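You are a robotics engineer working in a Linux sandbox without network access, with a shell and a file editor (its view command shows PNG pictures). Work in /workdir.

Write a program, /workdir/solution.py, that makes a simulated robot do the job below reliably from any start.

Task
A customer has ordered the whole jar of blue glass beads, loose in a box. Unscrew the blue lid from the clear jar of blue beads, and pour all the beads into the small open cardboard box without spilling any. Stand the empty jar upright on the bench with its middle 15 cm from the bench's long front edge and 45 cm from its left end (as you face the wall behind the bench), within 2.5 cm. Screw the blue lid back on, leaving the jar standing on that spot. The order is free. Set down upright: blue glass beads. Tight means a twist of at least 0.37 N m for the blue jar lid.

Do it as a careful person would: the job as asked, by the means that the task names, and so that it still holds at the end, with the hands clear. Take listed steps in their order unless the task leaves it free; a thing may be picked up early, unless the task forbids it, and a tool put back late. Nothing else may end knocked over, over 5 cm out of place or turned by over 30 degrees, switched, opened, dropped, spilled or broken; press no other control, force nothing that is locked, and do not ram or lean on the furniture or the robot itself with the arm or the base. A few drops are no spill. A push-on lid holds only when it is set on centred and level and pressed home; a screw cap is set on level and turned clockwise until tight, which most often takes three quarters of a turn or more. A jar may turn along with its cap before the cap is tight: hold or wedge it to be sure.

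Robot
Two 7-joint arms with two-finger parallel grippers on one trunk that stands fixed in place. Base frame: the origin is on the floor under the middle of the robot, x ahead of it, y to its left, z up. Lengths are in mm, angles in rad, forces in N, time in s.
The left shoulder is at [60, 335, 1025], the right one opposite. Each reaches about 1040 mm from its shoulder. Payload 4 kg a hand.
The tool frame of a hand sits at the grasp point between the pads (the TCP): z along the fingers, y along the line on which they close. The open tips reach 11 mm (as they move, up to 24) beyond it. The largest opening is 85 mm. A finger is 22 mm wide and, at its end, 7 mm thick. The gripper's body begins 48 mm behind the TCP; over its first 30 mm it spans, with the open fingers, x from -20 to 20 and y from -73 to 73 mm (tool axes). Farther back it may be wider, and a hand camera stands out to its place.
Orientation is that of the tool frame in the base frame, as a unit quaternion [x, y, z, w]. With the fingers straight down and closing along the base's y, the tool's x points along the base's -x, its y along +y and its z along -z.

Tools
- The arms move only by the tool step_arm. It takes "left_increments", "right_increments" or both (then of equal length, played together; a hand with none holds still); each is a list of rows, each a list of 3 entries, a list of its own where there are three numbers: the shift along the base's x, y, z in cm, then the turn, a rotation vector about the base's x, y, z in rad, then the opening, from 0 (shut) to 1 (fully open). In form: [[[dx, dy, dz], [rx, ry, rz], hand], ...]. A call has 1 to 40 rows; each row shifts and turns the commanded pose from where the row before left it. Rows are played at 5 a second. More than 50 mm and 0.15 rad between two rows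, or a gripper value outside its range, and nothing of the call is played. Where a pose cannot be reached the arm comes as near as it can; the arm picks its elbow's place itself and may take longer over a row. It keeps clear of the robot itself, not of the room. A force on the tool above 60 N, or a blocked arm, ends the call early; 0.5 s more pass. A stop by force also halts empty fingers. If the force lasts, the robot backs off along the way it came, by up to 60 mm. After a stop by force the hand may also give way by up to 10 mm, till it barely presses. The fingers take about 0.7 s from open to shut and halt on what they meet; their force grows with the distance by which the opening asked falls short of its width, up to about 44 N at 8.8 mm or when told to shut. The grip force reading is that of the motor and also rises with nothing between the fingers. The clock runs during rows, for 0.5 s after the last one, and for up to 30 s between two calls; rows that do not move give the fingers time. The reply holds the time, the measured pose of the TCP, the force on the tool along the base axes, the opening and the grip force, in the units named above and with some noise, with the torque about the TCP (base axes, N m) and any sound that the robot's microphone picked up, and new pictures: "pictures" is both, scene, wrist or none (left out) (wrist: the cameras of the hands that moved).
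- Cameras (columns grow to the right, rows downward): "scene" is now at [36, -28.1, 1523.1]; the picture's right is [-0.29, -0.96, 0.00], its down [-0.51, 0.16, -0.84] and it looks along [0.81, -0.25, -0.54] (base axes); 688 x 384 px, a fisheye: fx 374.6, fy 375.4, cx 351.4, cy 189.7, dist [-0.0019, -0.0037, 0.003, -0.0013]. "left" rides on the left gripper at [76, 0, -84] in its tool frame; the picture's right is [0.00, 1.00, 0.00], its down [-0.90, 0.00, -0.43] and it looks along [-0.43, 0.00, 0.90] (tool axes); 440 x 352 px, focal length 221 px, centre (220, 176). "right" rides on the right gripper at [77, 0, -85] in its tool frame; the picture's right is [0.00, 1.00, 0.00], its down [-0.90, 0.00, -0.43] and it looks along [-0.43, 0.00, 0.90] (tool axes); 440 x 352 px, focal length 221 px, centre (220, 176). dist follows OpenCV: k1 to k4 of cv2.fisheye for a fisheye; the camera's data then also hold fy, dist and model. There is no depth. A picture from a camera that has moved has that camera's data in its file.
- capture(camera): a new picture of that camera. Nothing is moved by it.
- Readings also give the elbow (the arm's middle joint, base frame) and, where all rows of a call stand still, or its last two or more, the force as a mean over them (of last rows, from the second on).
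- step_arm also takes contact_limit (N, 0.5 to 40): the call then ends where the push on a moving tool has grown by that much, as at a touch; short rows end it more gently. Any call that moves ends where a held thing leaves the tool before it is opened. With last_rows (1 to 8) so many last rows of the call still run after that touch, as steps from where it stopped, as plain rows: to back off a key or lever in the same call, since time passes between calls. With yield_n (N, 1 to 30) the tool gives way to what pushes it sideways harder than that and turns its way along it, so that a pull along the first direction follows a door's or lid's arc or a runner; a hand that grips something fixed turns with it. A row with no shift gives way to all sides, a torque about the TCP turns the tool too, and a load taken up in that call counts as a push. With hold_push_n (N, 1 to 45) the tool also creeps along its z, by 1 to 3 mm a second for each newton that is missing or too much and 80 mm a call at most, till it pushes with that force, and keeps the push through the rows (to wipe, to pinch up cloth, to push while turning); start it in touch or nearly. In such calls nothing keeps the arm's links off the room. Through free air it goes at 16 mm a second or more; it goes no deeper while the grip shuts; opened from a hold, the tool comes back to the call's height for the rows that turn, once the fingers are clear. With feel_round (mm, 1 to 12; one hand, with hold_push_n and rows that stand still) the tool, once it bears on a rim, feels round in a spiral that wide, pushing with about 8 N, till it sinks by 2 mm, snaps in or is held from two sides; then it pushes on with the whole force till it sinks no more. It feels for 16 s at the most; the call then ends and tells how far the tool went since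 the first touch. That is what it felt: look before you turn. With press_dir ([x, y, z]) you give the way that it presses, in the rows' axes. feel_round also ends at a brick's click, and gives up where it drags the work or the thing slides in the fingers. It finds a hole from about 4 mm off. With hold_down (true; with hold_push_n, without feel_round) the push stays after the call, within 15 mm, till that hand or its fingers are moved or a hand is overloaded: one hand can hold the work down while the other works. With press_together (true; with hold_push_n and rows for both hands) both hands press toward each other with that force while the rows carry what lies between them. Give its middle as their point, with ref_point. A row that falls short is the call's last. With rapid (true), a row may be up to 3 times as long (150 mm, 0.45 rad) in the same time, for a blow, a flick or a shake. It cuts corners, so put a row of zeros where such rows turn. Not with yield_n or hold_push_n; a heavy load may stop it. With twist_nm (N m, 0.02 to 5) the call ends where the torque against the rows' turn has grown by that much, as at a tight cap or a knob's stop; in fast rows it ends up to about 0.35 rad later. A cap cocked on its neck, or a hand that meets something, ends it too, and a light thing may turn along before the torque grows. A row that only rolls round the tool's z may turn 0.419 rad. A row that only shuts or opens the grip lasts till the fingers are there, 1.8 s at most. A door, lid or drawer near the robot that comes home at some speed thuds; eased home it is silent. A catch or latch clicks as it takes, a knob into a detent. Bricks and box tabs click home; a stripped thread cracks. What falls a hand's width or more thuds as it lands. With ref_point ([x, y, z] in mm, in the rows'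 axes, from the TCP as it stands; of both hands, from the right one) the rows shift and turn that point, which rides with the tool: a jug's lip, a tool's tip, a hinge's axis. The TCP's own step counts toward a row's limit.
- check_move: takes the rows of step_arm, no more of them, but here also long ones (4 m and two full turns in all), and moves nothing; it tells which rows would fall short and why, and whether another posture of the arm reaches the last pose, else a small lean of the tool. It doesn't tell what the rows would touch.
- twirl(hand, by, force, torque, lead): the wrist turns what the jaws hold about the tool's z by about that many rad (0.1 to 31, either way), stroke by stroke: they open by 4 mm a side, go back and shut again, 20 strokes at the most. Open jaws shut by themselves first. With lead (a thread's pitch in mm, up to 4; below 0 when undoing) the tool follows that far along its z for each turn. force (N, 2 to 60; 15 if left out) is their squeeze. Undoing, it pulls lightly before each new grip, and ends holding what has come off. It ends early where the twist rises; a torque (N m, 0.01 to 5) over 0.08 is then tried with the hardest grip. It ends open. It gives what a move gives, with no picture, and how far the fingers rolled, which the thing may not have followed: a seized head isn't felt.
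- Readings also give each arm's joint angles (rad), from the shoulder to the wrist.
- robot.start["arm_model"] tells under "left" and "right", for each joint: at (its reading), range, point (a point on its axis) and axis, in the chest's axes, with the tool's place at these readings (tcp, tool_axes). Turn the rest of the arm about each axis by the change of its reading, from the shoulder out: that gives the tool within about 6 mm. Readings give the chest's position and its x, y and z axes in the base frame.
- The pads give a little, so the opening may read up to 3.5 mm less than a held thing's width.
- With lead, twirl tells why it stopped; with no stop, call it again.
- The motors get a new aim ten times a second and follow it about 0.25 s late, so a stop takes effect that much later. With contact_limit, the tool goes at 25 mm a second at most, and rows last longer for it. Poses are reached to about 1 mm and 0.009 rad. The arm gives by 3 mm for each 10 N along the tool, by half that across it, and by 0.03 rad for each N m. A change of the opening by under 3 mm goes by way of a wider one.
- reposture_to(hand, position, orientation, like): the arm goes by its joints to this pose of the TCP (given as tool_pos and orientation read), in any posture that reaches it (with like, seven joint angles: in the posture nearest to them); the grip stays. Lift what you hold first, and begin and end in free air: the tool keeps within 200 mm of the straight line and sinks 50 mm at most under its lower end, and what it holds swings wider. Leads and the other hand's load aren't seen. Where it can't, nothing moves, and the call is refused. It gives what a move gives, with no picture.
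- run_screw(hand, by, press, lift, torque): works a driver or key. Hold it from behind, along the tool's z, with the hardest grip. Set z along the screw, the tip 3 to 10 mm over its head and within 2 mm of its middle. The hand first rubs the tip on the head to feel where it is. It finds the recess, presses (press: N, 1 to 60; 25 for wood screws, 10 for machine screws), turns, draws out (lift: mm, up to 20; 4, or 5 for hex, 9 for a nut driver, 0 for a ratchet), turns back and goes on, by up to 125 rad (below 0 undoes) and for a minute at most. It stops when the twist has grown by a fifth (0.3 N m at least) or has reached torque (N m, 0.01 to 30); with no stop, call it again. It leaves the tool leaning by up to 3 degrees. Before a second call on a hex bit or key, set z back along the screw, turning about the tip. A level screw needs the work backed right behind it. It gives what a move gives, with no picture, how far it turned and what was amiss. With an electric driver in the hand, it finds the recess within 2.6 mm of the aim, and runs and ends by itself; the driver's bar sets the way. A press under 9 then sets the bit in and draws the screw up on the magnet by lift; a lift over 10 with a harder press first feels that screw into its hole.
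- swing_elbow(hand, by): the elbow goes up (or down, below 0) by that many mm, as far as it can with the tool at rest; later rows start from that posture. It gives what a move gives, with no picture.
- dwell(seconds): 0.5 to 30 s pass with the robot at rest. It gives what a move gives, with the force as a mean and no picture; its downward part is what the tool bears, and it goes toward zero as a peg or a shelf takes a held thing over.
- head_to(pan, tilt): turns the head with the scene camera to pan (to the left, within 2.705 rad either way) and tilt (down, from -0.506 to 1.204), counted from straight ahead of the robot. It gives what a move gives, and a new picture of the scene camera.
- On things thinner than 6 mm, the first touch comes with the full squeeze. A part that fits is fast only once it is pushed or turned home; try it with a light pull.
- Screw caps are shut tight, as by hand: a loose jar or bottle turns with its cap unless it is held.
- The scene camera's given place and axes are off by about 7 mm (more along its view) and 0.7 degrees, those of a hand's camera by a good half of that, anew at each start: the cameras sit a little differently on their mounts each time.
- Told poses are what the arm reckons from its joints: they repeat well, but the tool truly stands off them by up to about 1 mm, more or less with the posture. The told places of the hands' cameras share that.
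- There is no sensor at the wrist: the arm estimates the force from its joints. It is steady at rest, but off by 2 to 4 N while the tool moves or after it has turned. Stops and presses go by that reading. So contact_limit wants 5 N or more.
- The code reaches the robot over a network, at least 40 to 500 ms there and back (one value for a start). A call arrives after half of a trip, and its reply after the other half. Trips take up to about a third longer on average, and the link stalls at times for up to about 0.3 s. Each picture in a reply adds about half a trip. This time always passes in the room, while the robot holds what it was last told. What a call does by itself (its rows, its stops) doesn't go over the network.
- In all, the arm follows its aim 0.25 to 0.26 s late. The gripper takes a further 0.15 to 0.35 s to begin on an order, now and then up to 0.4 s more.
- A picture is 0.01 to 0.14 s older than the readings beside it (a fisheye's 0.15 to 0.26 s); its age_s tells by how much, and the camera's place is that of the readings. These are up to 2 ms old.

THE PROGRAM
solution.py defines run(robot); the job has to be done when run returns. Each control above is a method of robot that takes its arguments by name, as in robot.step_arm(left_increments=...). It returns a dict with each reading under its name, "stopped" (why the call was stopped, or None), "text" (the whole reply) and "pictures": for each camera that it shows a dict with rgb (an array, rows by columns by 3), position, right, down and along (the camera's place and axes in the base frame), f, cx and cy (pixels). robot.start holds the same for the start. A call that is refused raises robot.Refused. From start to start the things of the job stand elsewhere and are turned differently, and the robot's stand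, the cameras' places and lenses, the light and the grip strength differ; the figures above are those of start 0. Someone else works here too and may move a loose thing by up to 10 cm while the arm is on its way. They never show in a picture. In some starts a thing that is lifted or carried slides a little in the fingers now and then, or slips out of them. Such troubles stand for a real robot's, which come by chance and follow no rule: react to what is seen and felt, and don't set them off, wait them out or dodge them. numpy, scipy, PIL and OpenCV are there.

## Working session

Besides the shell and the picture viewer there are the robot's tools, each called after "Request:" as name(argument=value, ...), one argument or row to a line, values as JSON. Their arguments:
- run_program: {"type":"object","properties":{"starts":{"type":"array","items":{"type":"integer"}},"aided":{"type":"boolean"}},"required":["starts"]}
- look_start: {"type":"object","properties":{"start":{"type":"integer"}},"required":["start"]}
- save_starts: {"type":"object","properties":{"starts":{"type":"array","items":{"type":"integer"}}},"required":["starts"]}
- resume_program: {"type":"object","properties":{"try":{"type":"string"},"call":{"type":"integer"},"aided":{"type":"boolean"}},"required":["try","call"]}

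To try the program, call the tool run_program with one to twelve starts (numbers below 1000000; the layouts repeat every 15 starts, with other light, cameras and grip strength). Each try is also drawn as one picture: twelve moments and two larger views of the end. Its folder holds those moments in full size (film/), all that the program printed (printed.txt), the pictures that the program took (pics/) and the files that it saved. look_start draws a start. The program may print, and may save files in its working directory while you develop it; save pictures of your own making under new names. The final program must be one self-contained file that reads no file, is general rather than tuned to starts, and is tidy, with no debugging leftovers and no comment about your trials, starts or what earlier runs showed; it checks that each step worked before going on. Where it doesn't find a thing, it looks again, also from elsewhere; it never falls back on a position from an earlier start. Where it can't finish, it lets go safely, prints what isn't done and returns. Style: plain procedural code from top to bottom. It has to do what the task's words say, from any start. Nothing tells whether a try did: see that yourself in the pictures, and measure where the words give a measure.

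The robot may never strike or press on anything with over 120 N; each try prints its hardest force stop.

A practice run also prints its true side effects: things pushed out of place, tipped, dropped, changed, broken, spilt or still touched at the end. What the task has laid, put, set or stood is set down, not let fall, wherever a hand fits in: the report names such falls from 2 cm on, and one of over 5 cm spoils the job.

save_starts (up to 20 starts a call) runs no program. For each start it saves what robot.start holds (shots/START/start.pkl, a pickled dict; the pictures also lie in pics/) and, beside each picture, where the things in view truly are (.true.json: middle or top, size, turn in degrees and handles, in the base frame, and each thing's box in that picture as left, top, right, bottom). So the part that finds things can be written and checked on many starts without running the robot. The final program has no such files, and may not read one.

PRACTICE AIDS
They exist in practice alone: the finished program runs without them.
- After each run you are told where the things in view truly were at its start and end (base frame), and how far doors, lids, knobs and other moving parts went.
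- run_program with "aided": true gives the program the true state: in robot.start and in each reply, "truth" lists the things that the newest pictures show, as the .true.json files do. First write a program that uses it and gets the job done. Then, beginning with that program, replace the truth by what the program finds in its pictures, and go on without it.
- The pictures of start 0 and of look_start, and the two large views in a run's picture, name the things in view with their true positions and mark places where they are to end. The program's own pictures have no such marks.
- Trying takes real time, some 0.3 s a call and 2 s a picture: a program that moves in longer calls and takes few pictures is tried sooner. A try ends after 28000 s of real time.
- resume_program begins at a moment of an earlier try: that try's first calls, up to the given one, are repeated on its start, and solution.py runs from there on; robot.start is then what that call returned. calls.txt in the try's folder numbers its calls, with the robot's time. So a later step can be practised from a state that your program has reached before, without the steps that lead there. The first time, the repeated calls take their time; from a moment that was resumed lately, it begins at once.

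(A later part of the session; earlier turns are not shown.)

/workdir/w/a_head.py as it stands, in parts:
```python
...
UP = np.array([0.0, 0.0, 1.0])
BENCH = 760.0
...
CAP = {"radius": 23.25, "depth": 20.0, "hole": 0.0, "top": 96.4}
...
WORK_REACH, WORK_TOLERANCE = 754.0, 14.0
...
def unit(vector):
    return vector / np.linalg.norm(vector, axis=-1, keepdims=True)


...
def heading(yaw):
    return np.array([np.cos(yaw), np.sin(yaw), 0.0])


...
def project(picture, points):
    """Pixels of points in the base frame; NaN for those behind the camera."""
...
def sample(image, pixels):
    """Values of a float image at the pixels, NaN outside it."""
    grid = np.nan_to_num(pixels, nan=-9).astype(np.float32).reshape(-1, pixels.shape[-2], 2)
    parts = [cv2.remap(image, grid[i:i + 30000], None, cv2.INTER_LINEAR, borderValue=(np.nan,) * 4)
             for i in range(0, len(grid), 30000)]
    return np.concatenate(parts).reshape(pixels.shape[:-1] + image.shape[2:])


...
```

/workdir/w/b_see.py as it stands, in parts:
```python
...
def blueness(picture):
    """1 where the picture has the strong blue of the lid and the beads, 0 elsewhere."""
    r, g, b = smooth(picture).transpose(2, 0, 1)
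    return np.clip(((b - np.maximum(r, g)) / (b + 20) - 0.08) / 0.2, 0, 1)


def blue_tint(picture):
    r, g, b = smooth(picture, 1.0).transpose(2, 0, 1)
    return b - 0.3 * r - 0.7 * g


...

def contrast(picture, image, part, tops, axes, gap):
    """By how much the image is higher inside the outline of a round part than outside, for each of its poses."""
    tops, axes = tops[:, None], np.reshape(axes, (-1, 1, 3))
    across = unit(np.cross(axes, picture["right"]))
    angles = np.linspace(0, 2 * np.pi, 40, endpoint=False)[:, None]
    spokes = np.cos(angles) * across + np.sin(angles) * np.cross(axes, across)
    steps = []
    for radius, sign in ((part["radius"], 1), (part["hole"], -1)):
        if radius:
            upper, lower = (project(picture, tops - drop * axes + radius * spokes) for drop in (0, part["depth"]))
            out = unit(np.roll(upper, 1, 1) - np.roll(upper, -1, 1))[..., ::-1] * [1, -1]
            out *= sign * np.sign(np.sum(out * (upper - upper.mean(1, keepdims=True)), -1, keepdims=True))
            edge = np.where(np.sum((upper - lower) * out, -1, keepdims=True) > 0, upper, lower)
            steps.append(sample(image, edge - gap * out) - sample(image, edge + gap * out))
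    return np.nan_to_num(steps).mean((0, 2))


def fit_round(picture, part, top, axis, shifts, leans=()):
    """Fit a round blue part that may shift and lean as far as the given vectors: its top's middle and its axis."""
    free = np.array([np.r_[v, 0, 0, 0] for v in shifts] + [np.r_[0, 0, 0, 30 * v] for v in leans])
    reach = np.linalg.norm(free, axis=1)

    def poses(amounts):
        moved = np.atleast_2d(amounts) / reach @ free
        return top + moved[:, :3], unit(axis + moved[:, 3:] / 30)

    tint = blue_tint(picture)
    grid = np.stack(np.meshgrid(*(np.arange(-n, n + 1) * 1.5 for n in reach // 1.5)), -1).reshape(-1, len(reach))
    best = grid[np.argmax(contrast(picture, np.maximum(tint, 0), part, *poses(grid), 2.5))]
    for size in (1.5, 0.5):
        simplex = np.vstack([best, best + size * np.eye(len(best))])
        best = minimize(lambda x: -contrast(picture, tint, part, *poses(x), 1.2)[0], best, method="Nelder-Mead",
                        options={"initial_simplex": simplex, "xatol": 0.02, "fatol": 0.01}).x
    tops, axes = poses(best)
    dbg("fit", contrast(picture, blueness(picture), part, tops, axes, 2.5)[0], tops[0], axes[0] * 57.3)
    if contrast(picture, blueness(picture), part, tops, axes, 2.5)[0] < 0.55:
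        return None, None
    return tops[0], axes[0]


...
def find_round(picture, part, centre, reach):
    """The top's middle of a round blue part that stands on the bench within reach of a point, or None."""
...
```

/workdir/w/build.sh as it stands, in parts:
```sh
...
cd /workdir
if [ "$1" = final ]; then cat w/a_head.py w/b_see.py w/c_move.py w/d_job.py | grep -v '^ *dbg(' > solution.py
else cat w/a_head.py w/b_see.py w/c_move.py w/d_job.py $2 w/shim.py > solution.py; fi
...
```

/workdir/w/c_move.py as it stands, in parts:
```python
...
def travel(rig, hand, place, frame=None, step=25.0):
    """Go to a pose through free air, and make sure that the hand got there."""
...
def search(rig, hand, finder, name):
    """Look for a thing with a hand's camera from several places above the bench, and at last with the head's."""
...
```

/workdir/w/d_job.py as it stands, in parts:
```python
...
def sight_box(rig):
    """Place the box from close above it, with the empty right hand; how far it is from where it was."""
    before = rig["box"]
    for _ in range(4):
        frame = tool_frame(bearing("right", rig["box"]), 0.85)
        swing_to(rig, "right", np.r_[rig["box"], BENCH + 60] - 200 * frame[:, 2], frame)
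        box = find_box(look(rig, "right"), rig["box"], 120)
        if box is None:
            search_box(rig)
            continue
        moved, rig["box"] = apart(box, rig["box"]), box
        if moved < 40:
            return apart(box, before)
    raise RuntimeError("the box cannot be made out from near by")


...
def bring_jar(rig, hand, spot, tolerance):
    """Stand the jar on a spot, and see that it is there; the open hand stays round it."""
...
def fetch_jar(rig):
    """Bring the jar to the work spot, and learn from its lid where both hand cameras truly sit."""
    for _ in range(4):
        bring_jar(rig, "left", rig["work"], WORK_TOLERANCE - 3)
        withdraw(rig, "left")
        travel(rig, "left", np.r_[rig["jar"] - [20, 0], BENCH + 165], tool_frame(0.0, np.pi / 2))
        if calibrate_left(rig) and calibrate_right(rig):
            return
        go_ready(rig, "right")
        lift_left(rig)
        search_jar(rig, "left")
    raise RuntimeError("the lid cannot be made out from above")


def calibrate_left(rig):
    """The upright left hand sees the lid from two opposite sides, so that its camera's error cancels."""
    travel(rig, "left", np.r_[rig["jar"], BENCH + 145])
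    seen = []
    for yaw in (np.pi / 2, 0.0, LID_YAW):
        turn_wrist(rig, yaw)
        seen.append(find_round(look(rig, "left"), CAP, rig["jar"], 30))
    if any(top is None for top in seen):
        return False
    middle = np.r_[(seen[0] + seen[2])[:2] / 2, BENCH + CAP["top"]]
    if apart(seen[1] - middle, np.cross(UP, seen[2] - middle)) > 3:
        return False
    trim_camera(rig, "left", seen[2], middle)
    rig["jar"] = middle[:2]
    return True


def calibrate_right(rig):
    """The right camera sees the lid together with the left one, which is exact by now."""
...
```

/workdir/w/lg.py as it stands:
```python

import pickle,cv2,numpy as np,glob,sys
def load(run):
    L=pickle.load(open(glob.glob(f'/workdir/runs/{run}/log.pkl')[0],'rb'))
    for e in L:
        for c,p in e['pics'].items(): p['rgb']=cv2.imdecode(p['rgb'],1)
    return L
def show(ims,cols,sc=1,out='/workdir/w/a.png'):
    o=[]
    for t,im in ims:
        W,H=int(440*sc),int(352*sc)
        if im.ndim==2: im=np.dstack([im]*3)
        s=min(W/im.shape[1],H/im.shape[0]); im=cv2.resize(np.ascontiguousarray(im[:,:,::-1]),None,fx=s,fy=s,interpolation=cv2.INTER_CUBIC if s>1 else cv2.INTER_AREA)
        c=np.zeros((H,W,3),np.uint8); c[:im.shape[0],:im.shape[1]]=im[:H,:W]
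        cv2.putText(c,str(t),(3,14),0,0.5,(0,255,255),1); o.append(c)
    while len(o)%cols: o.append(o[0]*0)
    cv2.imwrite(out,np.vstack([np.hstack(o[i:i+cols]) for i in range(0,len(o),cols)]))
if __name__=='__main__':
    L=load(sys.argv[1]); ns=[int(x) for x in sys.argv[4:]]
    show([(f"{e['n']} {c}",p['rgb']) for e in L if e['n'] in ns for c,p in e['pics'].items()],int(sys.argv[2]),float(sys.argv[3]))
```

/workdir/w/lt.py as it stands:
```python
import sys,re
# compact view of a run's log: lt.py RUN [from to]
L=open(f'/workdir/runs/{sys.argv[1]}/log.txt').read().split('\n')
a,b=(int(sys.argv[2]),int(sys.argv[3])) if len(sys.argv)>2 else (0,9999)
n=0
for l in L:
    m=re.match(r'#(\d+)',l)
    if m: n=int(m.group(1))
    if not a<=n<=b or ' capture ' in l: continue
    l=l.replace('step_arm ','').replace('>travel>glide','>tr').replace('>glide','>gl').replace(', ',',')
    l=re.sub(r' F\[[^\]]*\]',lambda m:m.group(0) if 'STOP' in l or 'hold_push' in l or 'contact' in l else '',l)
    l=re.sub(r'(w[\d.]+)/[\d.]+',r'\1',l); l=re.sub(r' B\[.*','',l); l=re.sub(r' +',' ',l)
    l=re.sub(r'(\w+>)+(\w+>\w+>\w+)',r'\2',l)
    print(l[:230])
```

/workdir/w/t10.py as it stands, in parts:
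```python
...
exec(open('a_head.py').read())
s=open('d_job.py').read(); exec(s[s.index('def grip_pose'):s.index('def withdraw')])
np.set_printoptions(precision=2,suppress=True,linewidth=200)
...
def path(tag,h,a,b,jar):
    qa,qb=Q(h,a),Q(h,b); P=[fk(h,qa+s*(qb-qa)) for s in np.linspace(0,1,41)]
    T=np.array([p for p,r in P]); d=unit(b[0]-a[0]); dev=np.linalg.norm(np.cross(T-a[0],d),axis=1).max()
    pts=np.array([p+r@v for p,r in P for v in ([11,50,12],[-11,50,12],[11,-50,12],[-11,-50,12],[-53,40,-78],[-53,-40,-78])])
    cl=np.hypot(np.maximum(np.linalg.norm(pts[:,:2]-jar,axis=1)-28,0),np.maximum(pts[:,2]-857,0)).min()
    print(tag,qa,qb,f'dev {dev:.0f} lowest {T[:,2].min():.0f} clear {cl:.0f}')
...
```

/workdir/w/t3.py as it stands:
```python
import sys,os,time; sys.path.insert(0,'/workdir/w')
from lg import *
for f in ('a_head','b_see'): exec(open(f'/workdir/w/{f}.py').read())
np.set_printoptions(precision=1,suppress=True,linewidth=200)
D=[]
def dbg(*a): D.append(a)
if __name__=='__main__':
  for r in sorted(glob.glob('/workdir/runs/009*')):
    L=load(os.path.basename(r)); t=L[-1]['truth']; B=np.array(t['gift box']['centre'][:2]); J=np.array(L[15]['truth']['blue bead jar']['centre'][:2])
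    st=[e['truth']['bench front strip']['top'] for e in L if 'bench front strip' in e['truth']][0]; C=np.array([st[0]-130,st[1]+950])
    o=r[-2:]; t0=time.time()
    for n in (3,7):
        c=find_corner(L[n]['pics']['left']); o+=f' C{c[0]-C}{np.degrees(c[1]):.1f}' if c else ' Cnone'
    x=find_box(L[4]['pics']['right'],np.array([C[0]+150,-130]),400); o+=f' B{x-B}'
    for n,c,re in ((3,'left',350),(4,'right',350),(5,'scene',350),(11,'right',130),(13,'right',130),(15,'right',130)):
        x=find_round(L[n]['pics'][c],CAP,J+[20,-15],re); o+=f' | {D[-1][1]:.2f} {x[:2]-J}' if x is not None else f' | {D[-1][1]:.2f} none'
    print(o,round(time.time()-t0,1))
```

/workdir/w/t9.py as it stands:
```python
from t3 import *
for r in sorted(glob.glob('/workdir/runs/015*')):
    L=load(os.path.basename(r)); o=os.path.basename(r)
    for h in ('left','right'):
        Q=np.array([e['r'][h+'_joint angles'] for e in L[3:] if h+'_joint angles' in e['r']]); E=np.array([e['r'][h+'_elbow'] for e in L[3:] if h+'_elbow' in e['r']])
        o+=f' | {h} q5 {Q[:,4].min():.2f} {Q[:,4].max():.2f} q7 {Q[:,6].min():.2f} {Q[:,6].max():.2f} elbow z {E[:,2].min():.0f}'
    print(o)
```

```bash
cd /workdir; python3 w/lt.py 015_start62 28 46 | cut -c1-170; sed -i "s/01\[24\]\*/015*/" w/t9.py; cd w; python3 t9.py; grep -c REFUSED ../runs/015*/log.txt | tr '\n' ' '
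```

```text
 fit 0.9410807 [694.67 290.32 856.94] [ 0. 0. 57.3]
 jar [695.04 290.29] [694.5 290.13]
#29 58.8 fetch_jar>withdraw>tr | l [635.7,293.9,844.3] w84.8 J[693,291,806]/-55/0 L[693,291,849]/-55/0
#30 61.6 reposture_to fetch_jar>withdraw>swing_to | l [597.2,297.6,896.4] w84.8 J[693,291,806]/-55/0 L[693,291,849]/-55/0
#31 64.4 fetch_jar>fetch_jar>tr | l [674.2,291.1,925.3] w84.8 J[693,291,806]/-55/0 L[693,291,849]/-55/0
#32 65.9 fetch_jar>calibrate_left>tr | l [695.0,290.8,905.6] w84.8 J[693,291,806]/-55/0 L[693,291,849]/-55/0
#33 70.1 fetch_jar>calibrate_left>turn_wrist | l [695.3,290.8,905.1] w84.8 J[693,291,806]/-55/0 L[693,291,849]/-55/0
 fit 0.5184913 [691.69 283.39 841.08] [ 0. 0. 57.3]
#35 75.0 fetch_jar>calibrate_left>turn_wrist | l [694.9,290.4,905.7] w84.8 J[693,291,806]/-55/0 L[693,291,849]/-55/0
 fit 0.79512584 [695.4 291.41 854.31] [ 0. 0. 57.3]
#37 79.8 fetch_jar>calibrate_left>turn_wrist | l [694.6,291.0,905.4] w84.8 J[693,291,806]/-55/0 L[693,291,849]/-55/0
 fit 0.9475194 [693.35 288.04 854.46] [ 0. 0. 57.3]
#39 81.7 reposture_to fetch_jar>go_ready>swing_to | r [500.1,-130.1,1060.1] w85.2 J[693,291,806]/-55/0 L[693,291,849]/-55/0
#40 83.3 fetch_jar>lift_left>tr | l [654.3,291.2,951.0] w84.8 J[693,291,806]/-55/0 L[693,291,849]/-55/0
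#41 87.5 fetch_jar>lift_left>turn_wrist | l [654.4,290.8,950.9] w84.8 J[693,291,806]/-55/0 L[693,291,849]/-55/0
#42 91.7 reposture_to search>go_ready>swing_to | l [499.7,299.9,1060.5] w84.8 J[693,291,806]/-55/0 L[693,291,849]/-55/0
 fit 0.95130223 [705.73 292.57 841.68] [ 0. 0. 57.3]
#44 95.4 reposture_to bring_jar>grip_jar>swing_to | l [603.0,299.3,896.0] w84.8 J[693,291,806]/-55/0 L[693,291,849]/-55/0
 fit 0.93186027 [694.73 291.13 856.6 ] [ 0. 0. 57.3]
 jar [694.81 291.12] [700.81 292.62]
#46 98.0 bring_jar>grip_jar>tr | l [635.9,294.7,838.8] w84.8 J[693,291,806]/-55/0 L[693,291,849]/-55/0
015_start60 | left q5 -0.39 0.27 q7 -2.75 1.71 elbow z 1187 | right q5 -1.65 0.71 q7 -1.53 0.47 elbow z 1040
015_start62 | left q5 -0.29 0.28 q7 -1.49 1.38 elbow z 1238 | right q5 0.72 0.76 q7 -1.23 -1.19 elbow z 1442
015_start66 | left q5 -0.42 0.26 q7 -2.73 1.69 elbow z 1203 | right q5 -1.57 0.73 q7 -1.68 0.33 elbow z 1059
015_start67 | left q5 -0.39 0.29 q7 -2.74 1.72 elbow z 1181 | right q5 -1.67 0.72 q7 -1.45 0.52 elbow z 1021
015_start68 | left q5 -0.45 0.30 q7 -2.71 1.69 elbow z 1202 | right q5 -1.46 0.78 q7 -1.65 0.21 elbow z 1060
015_start69 | left q5 -0.51 0.27 q7 -2.74 1.73 elbow z 1216 | right q5 -1.44 0.73 q7 -1.67 0.18 elbow z 1053
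015_start71 | left q5 -0.55 0.42 q7 -2.75 2.37 elbow z 1243 | right q5 -1.37 0.71 q7 -1.83 0.09 elbow z 1084
015_start72 | left q5 -0.39 0.23 q7 -2.74 1.71 elbow z 1189 | right q5 -1.51 0.72 q7 -1.65 0.24 elbow z 1053
../runs/015_start60/log.txt:0 ../runs/015_start62/log.txt:0 ../runs/015_start66/log.txt:0 ../runs/015_start67/log.txt:0 ../runs/015_start68/log.txt:0 ../runs/015_start69/log.txt:0 ../runs/015_start71/log.txt:0 ../runs/015_start72/log.txt:0 
```

```bash
cd /workdir; python3 w/lg.py 015_start62 3 1 34 36 38
```

```text
(no output)
```

View /workdir/w/a.png

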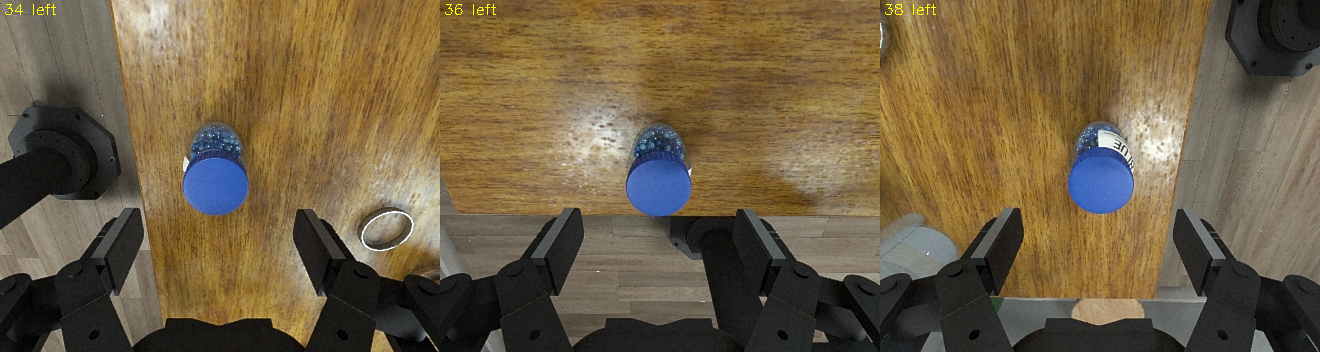

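```bash
cd /workdir/w; cat > t11.py <<'E'
from t3 import *
L=load('015_start62'); p=dict(L[34]['pics']['left']); p['position']=np.array(p['position'],float)
D.clear(); x=find_round(p,CAP,np.array([695,290.]),30); print(x,D)
t,a=fit_round(p,CAP,np.array([693,291,856.4]),UP,6*np.eye(3)); print(t,D[-1])
tint=blue_tint(p)
for T in (D[0][2],t): print(T,[contrast(p,im,CAP,T[None],UP,g)[0].round(2) for im,g in ((tint,1.2),(np.maximum(tint,0),2.5),(np.clip(tint,0,100),4.3),(blueness(p),2.5))])
S=5; ims=[]
for im in (p['rgb'],np.clip(tint*2,0,255).astype(np.uint8),(blueness(p)*255).astype(np.uint8)):
    im=np.dstack([im]*3) if im.ndim==2 else im
    im=cv2.resize(np.ascontiguousarray(im[115:225,170:265]),None,fx=S,fy=S,interpolation=cv2.INTER_CUBIC)
    for T,c in ((D[0][2],(255,0,0)),(t,(0,255,0))):
        for dz in (0,20):
            for a in np.arange(40)*np.pi/20:
                q=(project(p,T+23.25*heading(a)-dz*UP)-[170,115]+.5)*S; cv2.circle(im,tuple(q.astype(int)),1,c,-1)
    ims.append(im)
cv2.imwrite('a.png',np.hstack(ims)[:,:,::-1])
E
python3 t11.py
```

```text
None [('fit', np.float32(0.54640496), array([691.6, 283.1, 840.1]), array([ 0. ,  0. , 57.3]))]
[691.6 293.3 853.1] ('fit', np.float32(0.797449), array([691.6, 293.3, 853.1]), array([ 0. ,  0. , 57.3]))
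[691.6 283.1 840.1] [np.float32(45.06), np.float32(59.24), np.float32(76.35), np.float32(0.55)]
[691.6 293.3 853.1] [np.float32(54.97), np.float32(55.71), np.float32(62.88), np.float32(0.8)]
```

View /workdir/w/a.png

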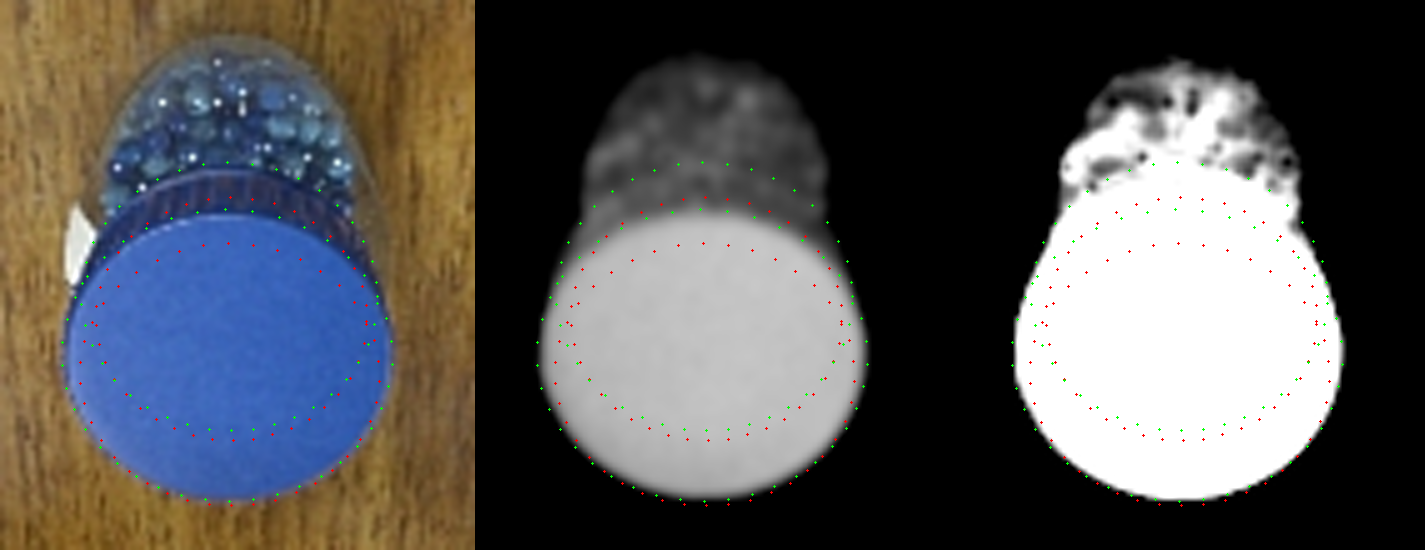

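```bash
cd /workdir/w; nproc; cat > mkset.py <<'E'
from t3 import *
S=[]
for r in sorted(glob.glob('/workdir/runs/01[0-9]_*')):
    if not os.path.exists(r+'/log.pkl'): continue
    L=load(os.path.basename(r)); seen=set()
    for e in L:
        if 'left_orientation' in e['r']: last=e['r']
        if e['name']!='capture' or 'blue jar lid' not in e['truth'] or 'blue bead jar' not in e['truth']: continue
        l,j=e['truth']['blue jar lid'],e['truth']['blue bead jar']
        h,p=list(e['pics'].items())[0]
        if h=='scene' or j['centre'][2]>807.5 or j['tilt']>1 or 'feel_' in e['where'] or 'box' in e['where'] or 'corner' in e['where'] or 'pour>' in e['where']: continue
        on=np.hypot(l['centre'][0]-j['centre'][0],l['centre'][1]-j['centre'][1])<3 and l['centre'][2]<850.5
        p=dict(p); p['position']=np.array(p['position'],float); part='CAP' if on else 'RING'
        T=np.r_[l['centre'][:2],856.4] if on else np.r_[j['centre'][:2],839.]
        q=project(p,T)
        if not (20<q[0]<420 and 15<q[1]<260): continue
        key=(h,part,tuple((p['position']/6).round()),tuple((T/6).round()))
        if key in seen: continue
        seen.add(key)
        S.append(dict(run=os.path.basename(r),n=e['n'],h=h,p=p,part=part,T=T,F=Rotation.from_quat(last[h+'_orientation']).as_matrix(),where=e['where']))
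pickle.dump(S,open('set.pkl','wb')); print(len(S),sum(s['part']=='CAP' for s in S))
E
python3 mkset.py
cat > t12.py <<'E'
from t3 import *
import multiprocessing as mp, collections
cv2.setNumThreads(1)
if len(sys.argv)>1: exec(open(sys.argv[1]).read())
S=pickle.load(open('set.pkl','rb'))
def one(i):
    s=S[i]; D.clear(); rs=np.random.RandomState(i)
    x=find_round(s['p'],globals()[s['part']],s['T'][:2]+rs.uniform(-10,10,2),330 if 'search' in s['where'] else 130 if 'is_there' in s['where'] else 30)
    return x,D[-1][1]
R=mp.Pool(os.cpu_count()).map(one,range(len(S)))
g=collections.defaultdict(list)
for s,(x,sc) in zip(S,R):
    s['sc']=sc; s['e']=None if x is None else (x-s['T'])@s['F']; s['r']=np.linalg.norm(s['T']-s['p']['position'])
    if x is not None and s['r']<260: g[s['run'],s['h']].append(s['e'])
k=collections.defaultdict(list)
for s in S:
    if s['e'] is None: print('NONE',s['run'],s['n'],s['h'],s['part'],s['where'][-30:],round(float(s['sc']),2)); continue
    if not g[s['run'],s['h']]: continue
    d=s['F']@(s['e']-np.median(g[s['run'],s['h']],0)); ray=unit(s['T']-s['p']['position'])
    al=d@ray; ac=np.linalg.norm(d-al*ray)
    k[s['part'],int(s['r']//70)*70].append((al,ac,s['sc']))
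    if s['r']<300 and (abs(al)>4.5 or ac>3): print('OUT',s['run'],s['n'],s['h'],s['part'],s['where'][-30:],int(s['r']),round(al,1),round(ac,1),round(float(s['sc']),2))
for key in sorted(k):
    a=np.array(k[key]); print(key,len(a),f'along {a[:,0].mean():.2f}±{a[:,0].std():.2f} across {np.sqrt((a[:,1]**2).mean()):.2f} minscore {a[:,2].min():.2f}')
E
time python3 t12.py
```

```text
2
942 638
OUT 011_start31 28 left CAP ar>bring_jar>jar_is_there>look 71 -0.3 3.2 0.87
NONE 011_start31 34 left CAP fetch_jar>calibrate_left>look 0.51
OUT 011_start33 57 right CAP calibrate_right><genexpr>>look 186 -0.8 3.3 0.94
OUT 011_start33 90 right RING pot>grip_jar>jar_is_there>look 199 -1.6 3.8 0.86
NONE 011_start40 51 right CAP pot>grip_jar>jar_is_there>look 0.52
NONE 011_start40 53 right CAP old_on_work_spot>grip_jar>look 0.52
NONE 015_start60 34 left CAP >fetch_jar>calibrate_left>look 0.52
NONE 015_start67 49 right CAP jar_is_there>jar_is_there>look 0.43
('CAP', 0) 67 along 0.40±0.32 across 0.70 minscore 0.79
('CAP', 70) 336 along -0.12±0.65 across 0.77 minscore 0.72
('CAP', 140) 204 along -0.50±0.73 across 0.93 minscore 0.73
('CAP', 350) 5 along 15.68±5.80 across 2.96 minscore 0.87
('CAP', 420) 16 along 8.60±7.49 across 1.98 minscore 0.93
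('CAP', 490) 5 along 15.68±9.94 across 3.25 minscore 0.93
('RING', 0) 2 along 1.02±0.25 across 1.52 minscore 0.63
('RING', 70) 216 along 0.06±0.63 across 0.78 minscore 0.79
('RING', 140) 86 along -0.06±0.44 across 0.71 minscore 0.64
real	0m54.878s
user	1m42.706s
sys	0m1.667s
```

```bash
cd /workdir/w; cat > v1.py <<'E'
_c=contrast
def contrast(picture,image,part,tops,axes,gap):
    a=_c(picture,image,part,tops,axes,gap)
    if part['hole'] or image.max()<=1: return a
    return (a+W*_c(picture,image,{**part,'depth':0.0},tops,axes,gap))/(1+W)
W=1.0
E
python3 t12.py v1.py; sed 's/W=1.0/W=0.5/' v1.py > v2.py; python3 t12.py v2.py
```

```text
OUT 011_start31 28 left CAP ar>bring_jar>jar_is_there>look 71 -0.3 3.2 0.87
NONE 011_start31 34 left CAP fetch_jar>calibrate_left>look 0.51
OUT 011_start33 57 right CAP calibrate_right><genexpr>>look 186 -0.8 3.3 0.94
OUT 011_start33 90 right RING pot>grip_jar>jar_is_there>look 199 -1.6 3.8 0.86
NONE 011_start40 51 right CAP pot>grip_jar>jar_is_there>look 0.52
NONE 011_start40 53 right CAP old_on_work_spot>grip_jar>look 0.52
NONE 015_start60 34 left CAP >fetch_jar>calibrate_left>look 0.52
NONE 015_start67 49 right CAP jar_is_there>jar_is_there>look 0.43
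('CAP', 0) 67 along 0.40±0.32 across 0.70 minscore 0.79
('CAP', 70) 336 along -0.12±0.65 across 0.77 minscore 0.72
('CAP', 140) 204 along -0.50±0.73 across 0.93 minscore 0.73
('CAP', 350) 5 along 15.68±5.80 across 2.96 minscore 0.87
('CAP', 420) 16 along 8.60±7.49 across 1.98 minscore 0.93
('CAP', 490) 5 along 15.68±9.94 across 3.25 minscore 0.93
('RING', 0) 2 along 1.02±0.25 across 1.52 minscore 0.63
('RING', 70) 216 along 0.06±0.63 across 0.78 minscore 0.79
('RING', 140) 86 along -0.06±0.44 across 0.71 minscore 0.64
OUT 011_start31 28 left CAP ar>bring_jar>jar_is_there>look 71 -0.3 3.2 0.87
NONE 011_start31 34 left CAP fetch_jar>calibrate_left>look 0.51
OUT 011_start33 57 right CAP calibrate_right><genexpr>>look 186 -0.8 3.3 0.94
OUT 011_start33 90 right RING pot>grip_jar>jar_is_there>look 199 -1.6 3.8 0.86
NONE 011_start40 51 right CAP pot>grip_jar>jar_is_there>look 0.52
NONE 011_start40 53 right CAP old_on_work_spot>grip_jar>look 0.52
NONE 015_start60 34 left CAP >fetch_jar>calibrate_left>look 0.52
NONE 015_start67 49 right CAP jar_is_there>jar_is_there>look 0.43
('CAP', 0) 67 along 0.40±0.32 across 0.70 minscore 0.79
('CAP', 70) 336 along -0.12±0.65 across 0.77 minscore 0.72
('CAP', 140) 204 along -0.50±0.73 across 0.93 minscore 0.73
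('CAP', 350) 5 along 15.68±5.80 across 2.96 minscore 0.87
('CAP', 420) 16 along 8.60±7.49 across 1.98 minscore 0.93
('CAP', 490) 5 along 15.68±9.94 across 3.25 minscore 0.93
('RING', 0) 2 along 1.02±0.25 across 1.52 minscore 0.63
('RING', 70) 216 along 0.06±0.63 across 0.78 minscore 0.79
('RING', 140) 86 along -0.06±0.44 across 0.71 minscore 0.64
```

```bash
cd /workdir/w; sed -i 's/^if len(sys.argv)>1: exec(open(sys.argv\[1\]).read())/import t3\nif len(sys.argv)>1: exec(open(sys.argv[1]).read(),t3.__dict__); find_round=t3.find_round/' t12.py; python3 t12.py v1.py | grep -v RING; python3 t12.py v2.py | grep -v RING
```

```text
OUT 011_start31 28 left CAP ar>bring_jar>jar_is_there>look 71 -0.1 3.0 0.87
OUT 011_start33 57 right CAP calibrate_right><genexpr>>look 186 -3.5 3.3 0.93
('CAP', 0) 67 along 0.78±0.32 across 0.73 minscore 0.79
('CAP', 70) 339 along -0.05±0.71 across 0.77 minscore 0.72
('CAP', 140) 206 along -0.94±0.85 across 0.93 minscore 0.73
('CAP', 350) 5 along 9.53±9.91 across 2.55 minscore 0.87
('CAP', 420) 16 along 2.73±6.35 across 1.96 minscore 0.92
('CAP', 490) 5 along 9.15±10.40 across 3.10 minscore 0.93
OUT 011_start31 28 left CAP ar>bring_jar>jar_is_there>look 71 -0.2 3.1 0.87
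OUT 011_start33 57 right CAP calibrate_right><genexpr>>look 186 -3.0 3.2 0.93
('CAP', 0) 67 along 0.65±0.31 across 0.70 minscore 0.79
('CAP', 70) 339 along -0.08±0.68 across 0.77 minscore 0.72
('CAP', 140) 206 along -0.79±0.84 across 0.93 minscore 0.73
('CAP', 350) 5 along 5.02±6.11 across 2.43 minscore 0.90
('CAP', 420) 16 along 7.38±8.39 across 1.98 minscore 0.92
('CAP', 490) 5 along 7.81±5.58 across 3.17 minscore 0.93
```

```bash
cd /workdir/w; python3 - <<'E'
def sub(f,a,b):
    s=open(f).read(); assert s.count(a)==1,(f,a,s.count(a)); open(f,'w').write(s.replace(a,b))
sub('b_see.py','''def contrast(picture, image, part, tops, axes, gap):
    """By how much the image is higher inside the outline of a round part than outside, for each of its poses."""
''','''def contrast(picture, image, part, tops, axes, gap, rim=0.4):
    """By how much the image is higher inside the outline of a round part than outside, for each of its poses.

    The rim of its top counts with a share of its own, since a side in shadow shows little colour.
    """
''')
sub('b_see.py','''            steps.append(sample(image, edge - gap * out) - sample(image, edge + gap * out))
''','''            steps.append(sum(share * np.nan_to_num(sample(image, line - gap * out) - sample(image, line + gap * out))
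                             for line, share in ((edge, 1 - rim), (upper, rim))))
''')
sub('b_see.py','return np.nan_to_num(steps).mean((0, 2))','return np.mean(steps, (0, 2))')
sub('b_see.py','dbg("fit", contrast(picture, blueness(picture), part, tops, axes, 2.5)[0]','dbg("fit", contrast(picture, blueness(picture), part, tops, axes, 2.5, rim=0)[0]')
sub('b_see.py','if contrast(picture, blueness(picture), part, tops, axes, 2.5)[0] < 0.55:','if contrast(picture, blueness(picture), part, tops, axes, 2.5, rim=0)[0] < 0.55:')
sub('d_job.py','''    for _ in range(4):
        bring_jar(rig, "left", rig["work"], WORK_TOLERANCE - 3)''','''    for height in (145.0, 130.0, 138.0, 124.0):
        bring_jar(rig, "left", rig["work"], WORK_TOLERANCE - 3)''')
sub('d_job.py','''        if calibrate_left(rig) and calibrate_right(rig):''','''        travel(rig, "left", np.r_[rig["jar"], BENCH + height])
        if calibrate_left(rig) and calibrate_right(rig):''')
sub('d_job.py','''    travel(rig, "left", np.r_[rig["jar"], BENCH + 145])
''','')
E
python3 t12.py; cat > summ.py <<'E'
import sys,re,glob,itertools
for r in sorted(glob.glob(f'/workdir/runs/{sys.argv[1]}*/log.txt')):
    o=[]
    for l in open(r):
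        m=re.match(r'#(\d+) \S+ (\w+) (\S*)',l)
        if 'INJECT' in l or 'REFUSED' in l: o.append(l.strip().replace(' ',''))
        elif l.startswith('   seated'): o.append('seat'+l.split()[-1].strip(']') if l.split()[-1]!=']' else 'seat'+l.split()[-2])
        elif l.startswith('   beads'): o.append('b'+l.split()[1])
        elif m:
            w=m.group(3)
            if m.group(2)=='twirl': o.append(f"#{m.group(1)}tw"+re.search(r'rolled: (\S+)',l).group(1)[:4])
            elif w.endswith('grip_jar>set_fingers'): o.append(f"#{m.group(1)}G"+re.search(r'\| (\w)',l).group(1))
            elif 'STOP' in l and 'contact' not in l.split('STOP')[1] and 'touch' not in l.split('STOP')[1]: o.append(f"#{m.group(1)}STOP("+l.split('STOP')[1][:25]+')')
            elif 'search' in w and m.group(2)=='capture' and int(m.group(1))>10: o.append(f"#{m.group(1)}search")
            elif 'sight_box' in w and m.group(2)=='capture': o.append('box')
            elif 'calibrate_left' in w and m.group(2)=='capture': o.append('cal')
    print(r.split('/')[-2][4:],' '.join(k for k,_ in itertools.groupby(o)))
E
python3 summ.py 015
```

```text
OUT 011_start33 57 right CAP calibrate_right><genexpr>>look 186 -2.9 3.3 0.93
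OUT 011_start33 90 right RING pot>grip_jar>jar_is_there>look 199 -1.2 3.8 0.86
('CAP', 0) 67 along 0.56±0.33 across 0.67 minscore 0.79
('CAP', 70) 339 along -0.15±0.68 across 0.77 minscore 0.71
('CAP', 140) 206 along -0.95±0.83 across 0.92 minscore 0.73
('CAP', 350) 5 along 3.86±6.72 across 2.40 minscore 0.90
('CAP', 420) 16 along 3.18±5.19 across 1.94 minscore 0.92
('CAP', 490) 5 along 7.08±5.64 across 3.16 minscore 0.93
('RING', 0) 2 along 1.06±0.11 across 1.56 minscore 0.63
('RING', 70) 216 along 0.20±0.50 across 0.82 minscore 0.79
('RING', 140) 86 along 0.07±0.45 across 0.73 minscore 0.64
start60 #17Gl cal #52Gr #59tw-7.5 box #83Gr #114Gr b0 seat2.53 #127tw4.74 #149Gl
start62 #17Gl cal #43search #52Gl cal #74search #83Gl cal #107search #116Gl cal #140search
start66 INJECTA #19Gl cal #54Gr #61tw-7.5 box INJECTC #84Gr box #124Gr #163Gr b0 seat0.95 #176tw4.74 #198Gl
start67 #17Gl cal #50Gr #57tw-7.5 box INJECTD #81Gr #116Gr #121search INJECTF b2994 #140Gr #174Gr b0 seat1.78 #187tw4.57 #209Gl
start68 INJECTB #23Gl cal #49search #58Gl cal #82search #91Gl cal #124Gr #131tw-7.5 box #154Gr INJECTE box #175Gr #189Gr #224Gr b0 seat1.63 #237tw4.85 #259Gl
start69 #17Gl cal INJECTG #52Gr #64Gr #71tw-7.6 box #94Gr box #114Gr #150Gr b0 INJECTH #167Gr #172search #189search seat3.24 #205tw4.74 #227Gl
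start71 #17Gl INJECTI #33Gl cal #66Gr #73tw-7.6 box #96Gr box #118Gr #130Gr INJECTJ #158Gr #174Gr b0 seat1.86 #189tw3.99 #211Gl
start72 #17Gl cal #52Gr #59tw-7.5 box INJECTL INJECTK #88Gr box #130Gr #165Gr b0 seat11.08 seat2.88 #179tw4.67 #201Gl
```

```bash
cd /workdir; python3 w/lt.py 015_start68 39 45 | grep fit; python3 w/lt.py 015_start69 154 204 | grep -v -e '^ fit' -e trim | sed 's/screw_on>//' | cut -c1-150
```

```text
 fit 0.4991482 [743.6 276.92 838.88] [ 0. 0. 57.3]
 fit 0.99670553 [743.5 289.33 855.08] [ 0. 0. 57.3]
 fit 0.90877134 [742.81 289.23 854.78] [ 0. 0. 57.3]
#154 298.8 empty_jar>watch_jar>gl | l [713.3,412.4,891.3] w46.7 J[711,336,807]/-154/0 L[713,412,876]/17/0
 beads 0
 lid [-0.25 -0.56 9.45] [ 0. 0. -57.3]
 INJECT H
#157 300.9 seat_lid>watch_jar>gl | l [713.2,412.5,891.1] w46.7 J[711,336,807]/-154/0 L[713,413,875]/17/0
#159 305.6 seat_lid | l [713.2,412.5,891.1] w0.0 ; heard: thud J[711,336,807]/-154/0 L[713,413,767]/17/0
#160 306.7 seat_lid>watch_jar>gl | l [713.2,412.6,891.1] w0.0 J[711,336,807]/-154/0 L[713,413,767]/17/0
 ring from left [712.05 336.48 838.09] [713.44 337.05]
#162 308.3 watch_jar>gl | l [713.2,412.6,891.1] w0.0 J[711,336,807]/-154/0 L[713,413,767]/17/0
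#164 310.4 grip_jar>release>set_fingers | r [713.1,336.7,816.4] w85.1 J[712,336,806]/-154/0 L[713,413,767]/17/0
#165 311.6 hold_on_work_spot>grip_jar>tr | r [713.1,336.7,816.4] w85.1 J[712,336,806]/-154/0 L[713,413,767]/17/0
 jar [713.58 336.93] [713.44 337.05]
#167 314.2 hold_on_work_spot>grip_jar>set_fingers | r [712.4,337.4,816.2] w54.3 J[711,336,806]/-154/0 L[713,413,767]/17/0
#169 316.8 secure_lid>set_fingers | l [713.2,412.6,891.1] w68.0 J[711,336,806]/-154/0 L[713,413,767]/17/0
#170 318.2 search_lid>left_to_height>gl | l [713.1,412.5,905.7] w68.0 J[711,336,806]/-154/0 L[713,413,767]/17/0
#171 319.9 secure_lid>search_lid>tr | l [698.1,494.2,905.6] w68.0 J[711,336,806]/-154/0 L[713,413,767]/17/0
#173 322.3 secure_lid>tr | l [713.2,413.3,905.5] w68.0 J[711,336,806]/-154/0 L[713,413,767]/17/0
#175 324.7 secure_lid>tr | l [714.1,413.7,810.5] w68.0 J[711,336,807]/-154/0 L[713,413,767]/17/0
#177 327.3 secure_lid>gl contact_limit=10 | l [713.9,412.7,784.7] F[0.9,0.3,0.6] w68.0 J[711,336,806]/-154/0 L[713,413,767]/17/0
#178 329.2 secure_lid>set_fingers | l [713.9,412.7,785.2] w46.7 J[711,336,806]/-154/0 L[714,413,768]/16/0
#179 330.7 secure_lid>left_to_height>gl | l [714.1,412.9,797.0] w46.7 J[711,336,806]/-154/0 L[714,413,779]/16/0
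 lid [-15.37 -0.78 21.2 ] [-11.02 0. -56.23]
#181 333.8 park_lid>left_to_height>gl | l [713.8,412.6,891.0] w46.7 J[711,336,807]/-154/0 L[714,413,873]/16/0
#182 335.8 lay_lid_down>park_lid>gl | l [697.9,494.5,890.5] w46.7 J[711,336,807]/-154/0 L[698,495,873]/16/0
#183 338.1 park_lid>left_to_height>gl | l [698.0,495.0,797.2] w46.7 J[711,336,806]/-154/0 L[698,495,780]/16/0
#184 339.8 lay_lid_down>left_to_height>gl contact_limit=6 | l [698.1,494.8,785.1] F[-1.1,0.0,0.8] w46.7 J[711,336,806]/-154/0 L[698,495,768]/16/0
#185 341.5 secure_lid>lay_lid_down>set_fingers | l [698.0,494.8,785.1] w68.8 J[711,336,806]/-154/0 L[698,495,767]/16/0
#186 342.9 secure_lid>set_fingers | l [698.0,494.8,785.2] w68.8 J[711,336,806]/-154/0 L[698,495,767]/16/0
#187 345.6 search_lid>left_to_height>gl | l [698.3,494.3,905.8] w68.8 J[711,336,807]/-154/0 L[698,495,767]/16/0
#188 346.7 secure_lid>search_lid>tr | l [698.3,494.4,905.5] w68.8 J[711,336,806]/-154/0 L[698,495,767]/16/0
#190 348.4 secure_lid>tr | l [699.3,494.9,905.9] w68.8 J[711,336,806]/-154/0 L[698,495,767]/16/0
#192 350.8 secure_lid>tr | l [698.9,495.4,811.0] w68.8 J[711,336,807]/-154/0 L[698,495,767]/16/0
#194 353.4 secure_lid>gl contact_limit=10 | l [699.1,494.0,784.8] F[-0.9,-0.3,0.7] w68.8 J[711,336,806]/-154/0 L[698,495,767]/16/0
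#195 355.4 secure_lid>set_fingers | l [699.1,493.9,785.3] w46.7 J[711,336,806]/-154/0 L[699,495,768]/16/0
#196 356.9 secure_lid>left_to_height>gl | l [699.4,493.9,797.7] w46.7 J[711,336,806]/-154/0 L[699,495,780]/16/0
 lid [-0.9 -0.55 11.37] [ 0. 0. -57.3]
#198 360.0 watch_jar>left_to_height>gl | l [698.5,493.3,891.5] w46.7 J[711,336,807]/-154/0 L[699,494,873]/16/0
#199 362.1 seat_lid>watch_jar>gl | l [713.2,413.8,891.5] w46.7 J[711,336,806]/-154/0 L[713,415,874]/16/0
 lid [-1.2 -0.48 11.08] [ -0. -0. -57.3]
 ring from left [711.61 337.21 837.88] [713.12 338.17]
#202 365.5 seat_lid>seat_lid>gl | l [712.2,335.3,891.3] w46.7 J[711,336,806]/-154/0 L[712,336,873]/16/0
#203 367.2 seat_lid>seat_lid>gl contact_limit=8 | l [711.6,335.4,875.5] F[0.4,-1.1,-0.4] w46.7 J[711,336,806]/-154/0 L[712,336,858]/16/0
#204 369.9 seat_lid>seat_lid hold_push_n=6 | l [711.8,335.1,869.6] F[-2.5,-0.5,4.4] w46.7 J[712,336,806]/-154/0 L[712,336,852]/16/0
 seated [ 0.17 -0.93 3.24]
```

```bash
cd /workdir; python3 w/lt.py 015_start71 96 104 | grep -v -e '^ fit' -e trim | cut -c1-150; python3 w/lt.py 015_start69 94 102 | grep -v -e '^ fit' -e trim | cut -c1-150;  python3 w/lt.py 015_start71 183 193 | grep -v -e trim | cut -c1-230
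```

```text
#96 197.5 hold_on_work_spot>grip_jar>set_fingers | r [692.5,290.3,804.2] w55.3 J[692,291,807]/-139/0 L[683,451,786]/41/1
#98 200.3 pour>carry>gl | r [692.7,290.0,843.8] w55.3 J[692,291,846]/-139/0 L[683,451,786]/41/1
 held [-42.96 -0.21 10.64] [ 56.39 0.15 -10.19]
#100 203.8 pour>carry>gl | r [683.3,186.5,846.9] w44.8 J[688,191,807]/-149/1 L[683,451,786]/41/1
 held [-84.07 -0.33 26.34] [ 56.09 0.15 -11.69]
 held [-84.01 -0.33 26.22] [ 56.09 0.15 -11.69]
#103 206.1 pour>set_down>gl contact_limit=10 | r [685.7,188.1,847.2] F[-2.1,1.0,5.0] w44.8 J[689,192,807]/-149/1 L[683,451,786]/41/1
 held [-83.96 -0.33 26.16] [ 56.09 0.15 -11.69]
#94 196.2 hold_on_work_spot>grip_jar>set_fingers | r [708.4,328.9,804.4] w55.7 J[709,330,807]/-163/0 L[698,495,781]/17/0
#96 199.2 pour>carry>gl | r [708.0,328.6,845.0] w45.6 J[708,328,807]/-163/0 L[698,495,781]/17/0
 held [-83.5 0.1 17.48] [ 56.32 -0.05 -10.56]
 held [-83.62 0.1 17.66] [ 56.32 -0.05 -10.56]
#99 201.6 pour>set_down>gl contact_limit=10 | r [707.8,328.6,844.9] F[0.6,0.4,1.1] w45.6 J[708,329,806]/-163/0 L[698,495,781]/17/0
 held [-83.38 0.1 17.34] [ 56.32 -0.05 -10.56]
#101 204.1 set_down>release>set_fingers | r [707.8,328.6,844.7] w85.1 J[708,329,806]/-163/0 L[698,495,781]/17/0
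#102 206.0 empty_jar>withdraw>tr | r [666.9,287.2,844.9] w85.1 J[708,329,806]/-163/0 L[698,494,781]/17/0
 fit 0.90140057 [699.64 367.1 886.62] [ 0. 0. 57.3]
 fit 0.8977936 [699.62 367.3 886.3 ] [ 0. -0.27 57.3 ]
 lid [-1.1 -0.25 4.18] [ 0. 0. -57.3]
 ring from left [697.27 289.9 838.76] [699.84 289.62]
#184 337.5 seat_lid>seat_lid>gl | l [696.3,288.4,890.5] w46.9 J[697,289,807]/133/0 L[696,289,880]/41/1
#185 339.6 seat_lid>seat_lid>gl contact_limit=8 | l [697.0,288.4,869.2] F[0.3,0.2,0.1] w46.9 J[697,289,807]/133/0 L[697,289,859]/41/1
#186 342.4 screw_on>seat_lid>seat_lid hold_push_n=6 | l [697.4,288.2,862.2] F[-1.4,-0.2,7.1] w46.9 J[697,289,806]/133/0 L[697,289,852]/41/0
 seated [ 0.12 -0.6 1.86]
#187 344.5 screw_on>set_fingers | l [697.3,288.2,862.3] w68.2 J[697,289,807]/133/0 L[697,289,852]/41/0
#188 345.8 screw_on>left_to_height>gl | l [696.7,288.6,863.0] w68.2 J[697,289,807]/133/0 L[697,289,852]/41/0
#189 377.3 twirl screw_on>twirl force=30 by=12.0 lead=3.0 torque=0.7 | l [697.9,287.9,861.2] F[-3.2,1.8,-0.4] w68.9 STOP the twist at the wrist rose to the torque asked for ; fingers rolled: 3.997 ; strokes: 4 J[697,288,807]/129/0
#190 378.8 watch_jar>left_to_height>gl | l [697.2,287.7,889.9] w68.9 J[697,288,807]/129/0 L[697,288,849]/126/0
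#191 380.9 screw_on>watch_jar>gl | l [699.3,366.1,889.2] w68.9 J[697,288,807]/129/0 L[697,288,849]/126/0
#192 383.6 screw_on>watch_jar>turn_wrist | l [699.4,366.1,889.9] w68.9 J[697,288,807]/129/0 L[697,288,849]/126/0
 fit 0.8191681 [697. 289.18 856.94] [ 0. 0. 57.3]
 closed [697. 289.18 856.94] 857.04
```

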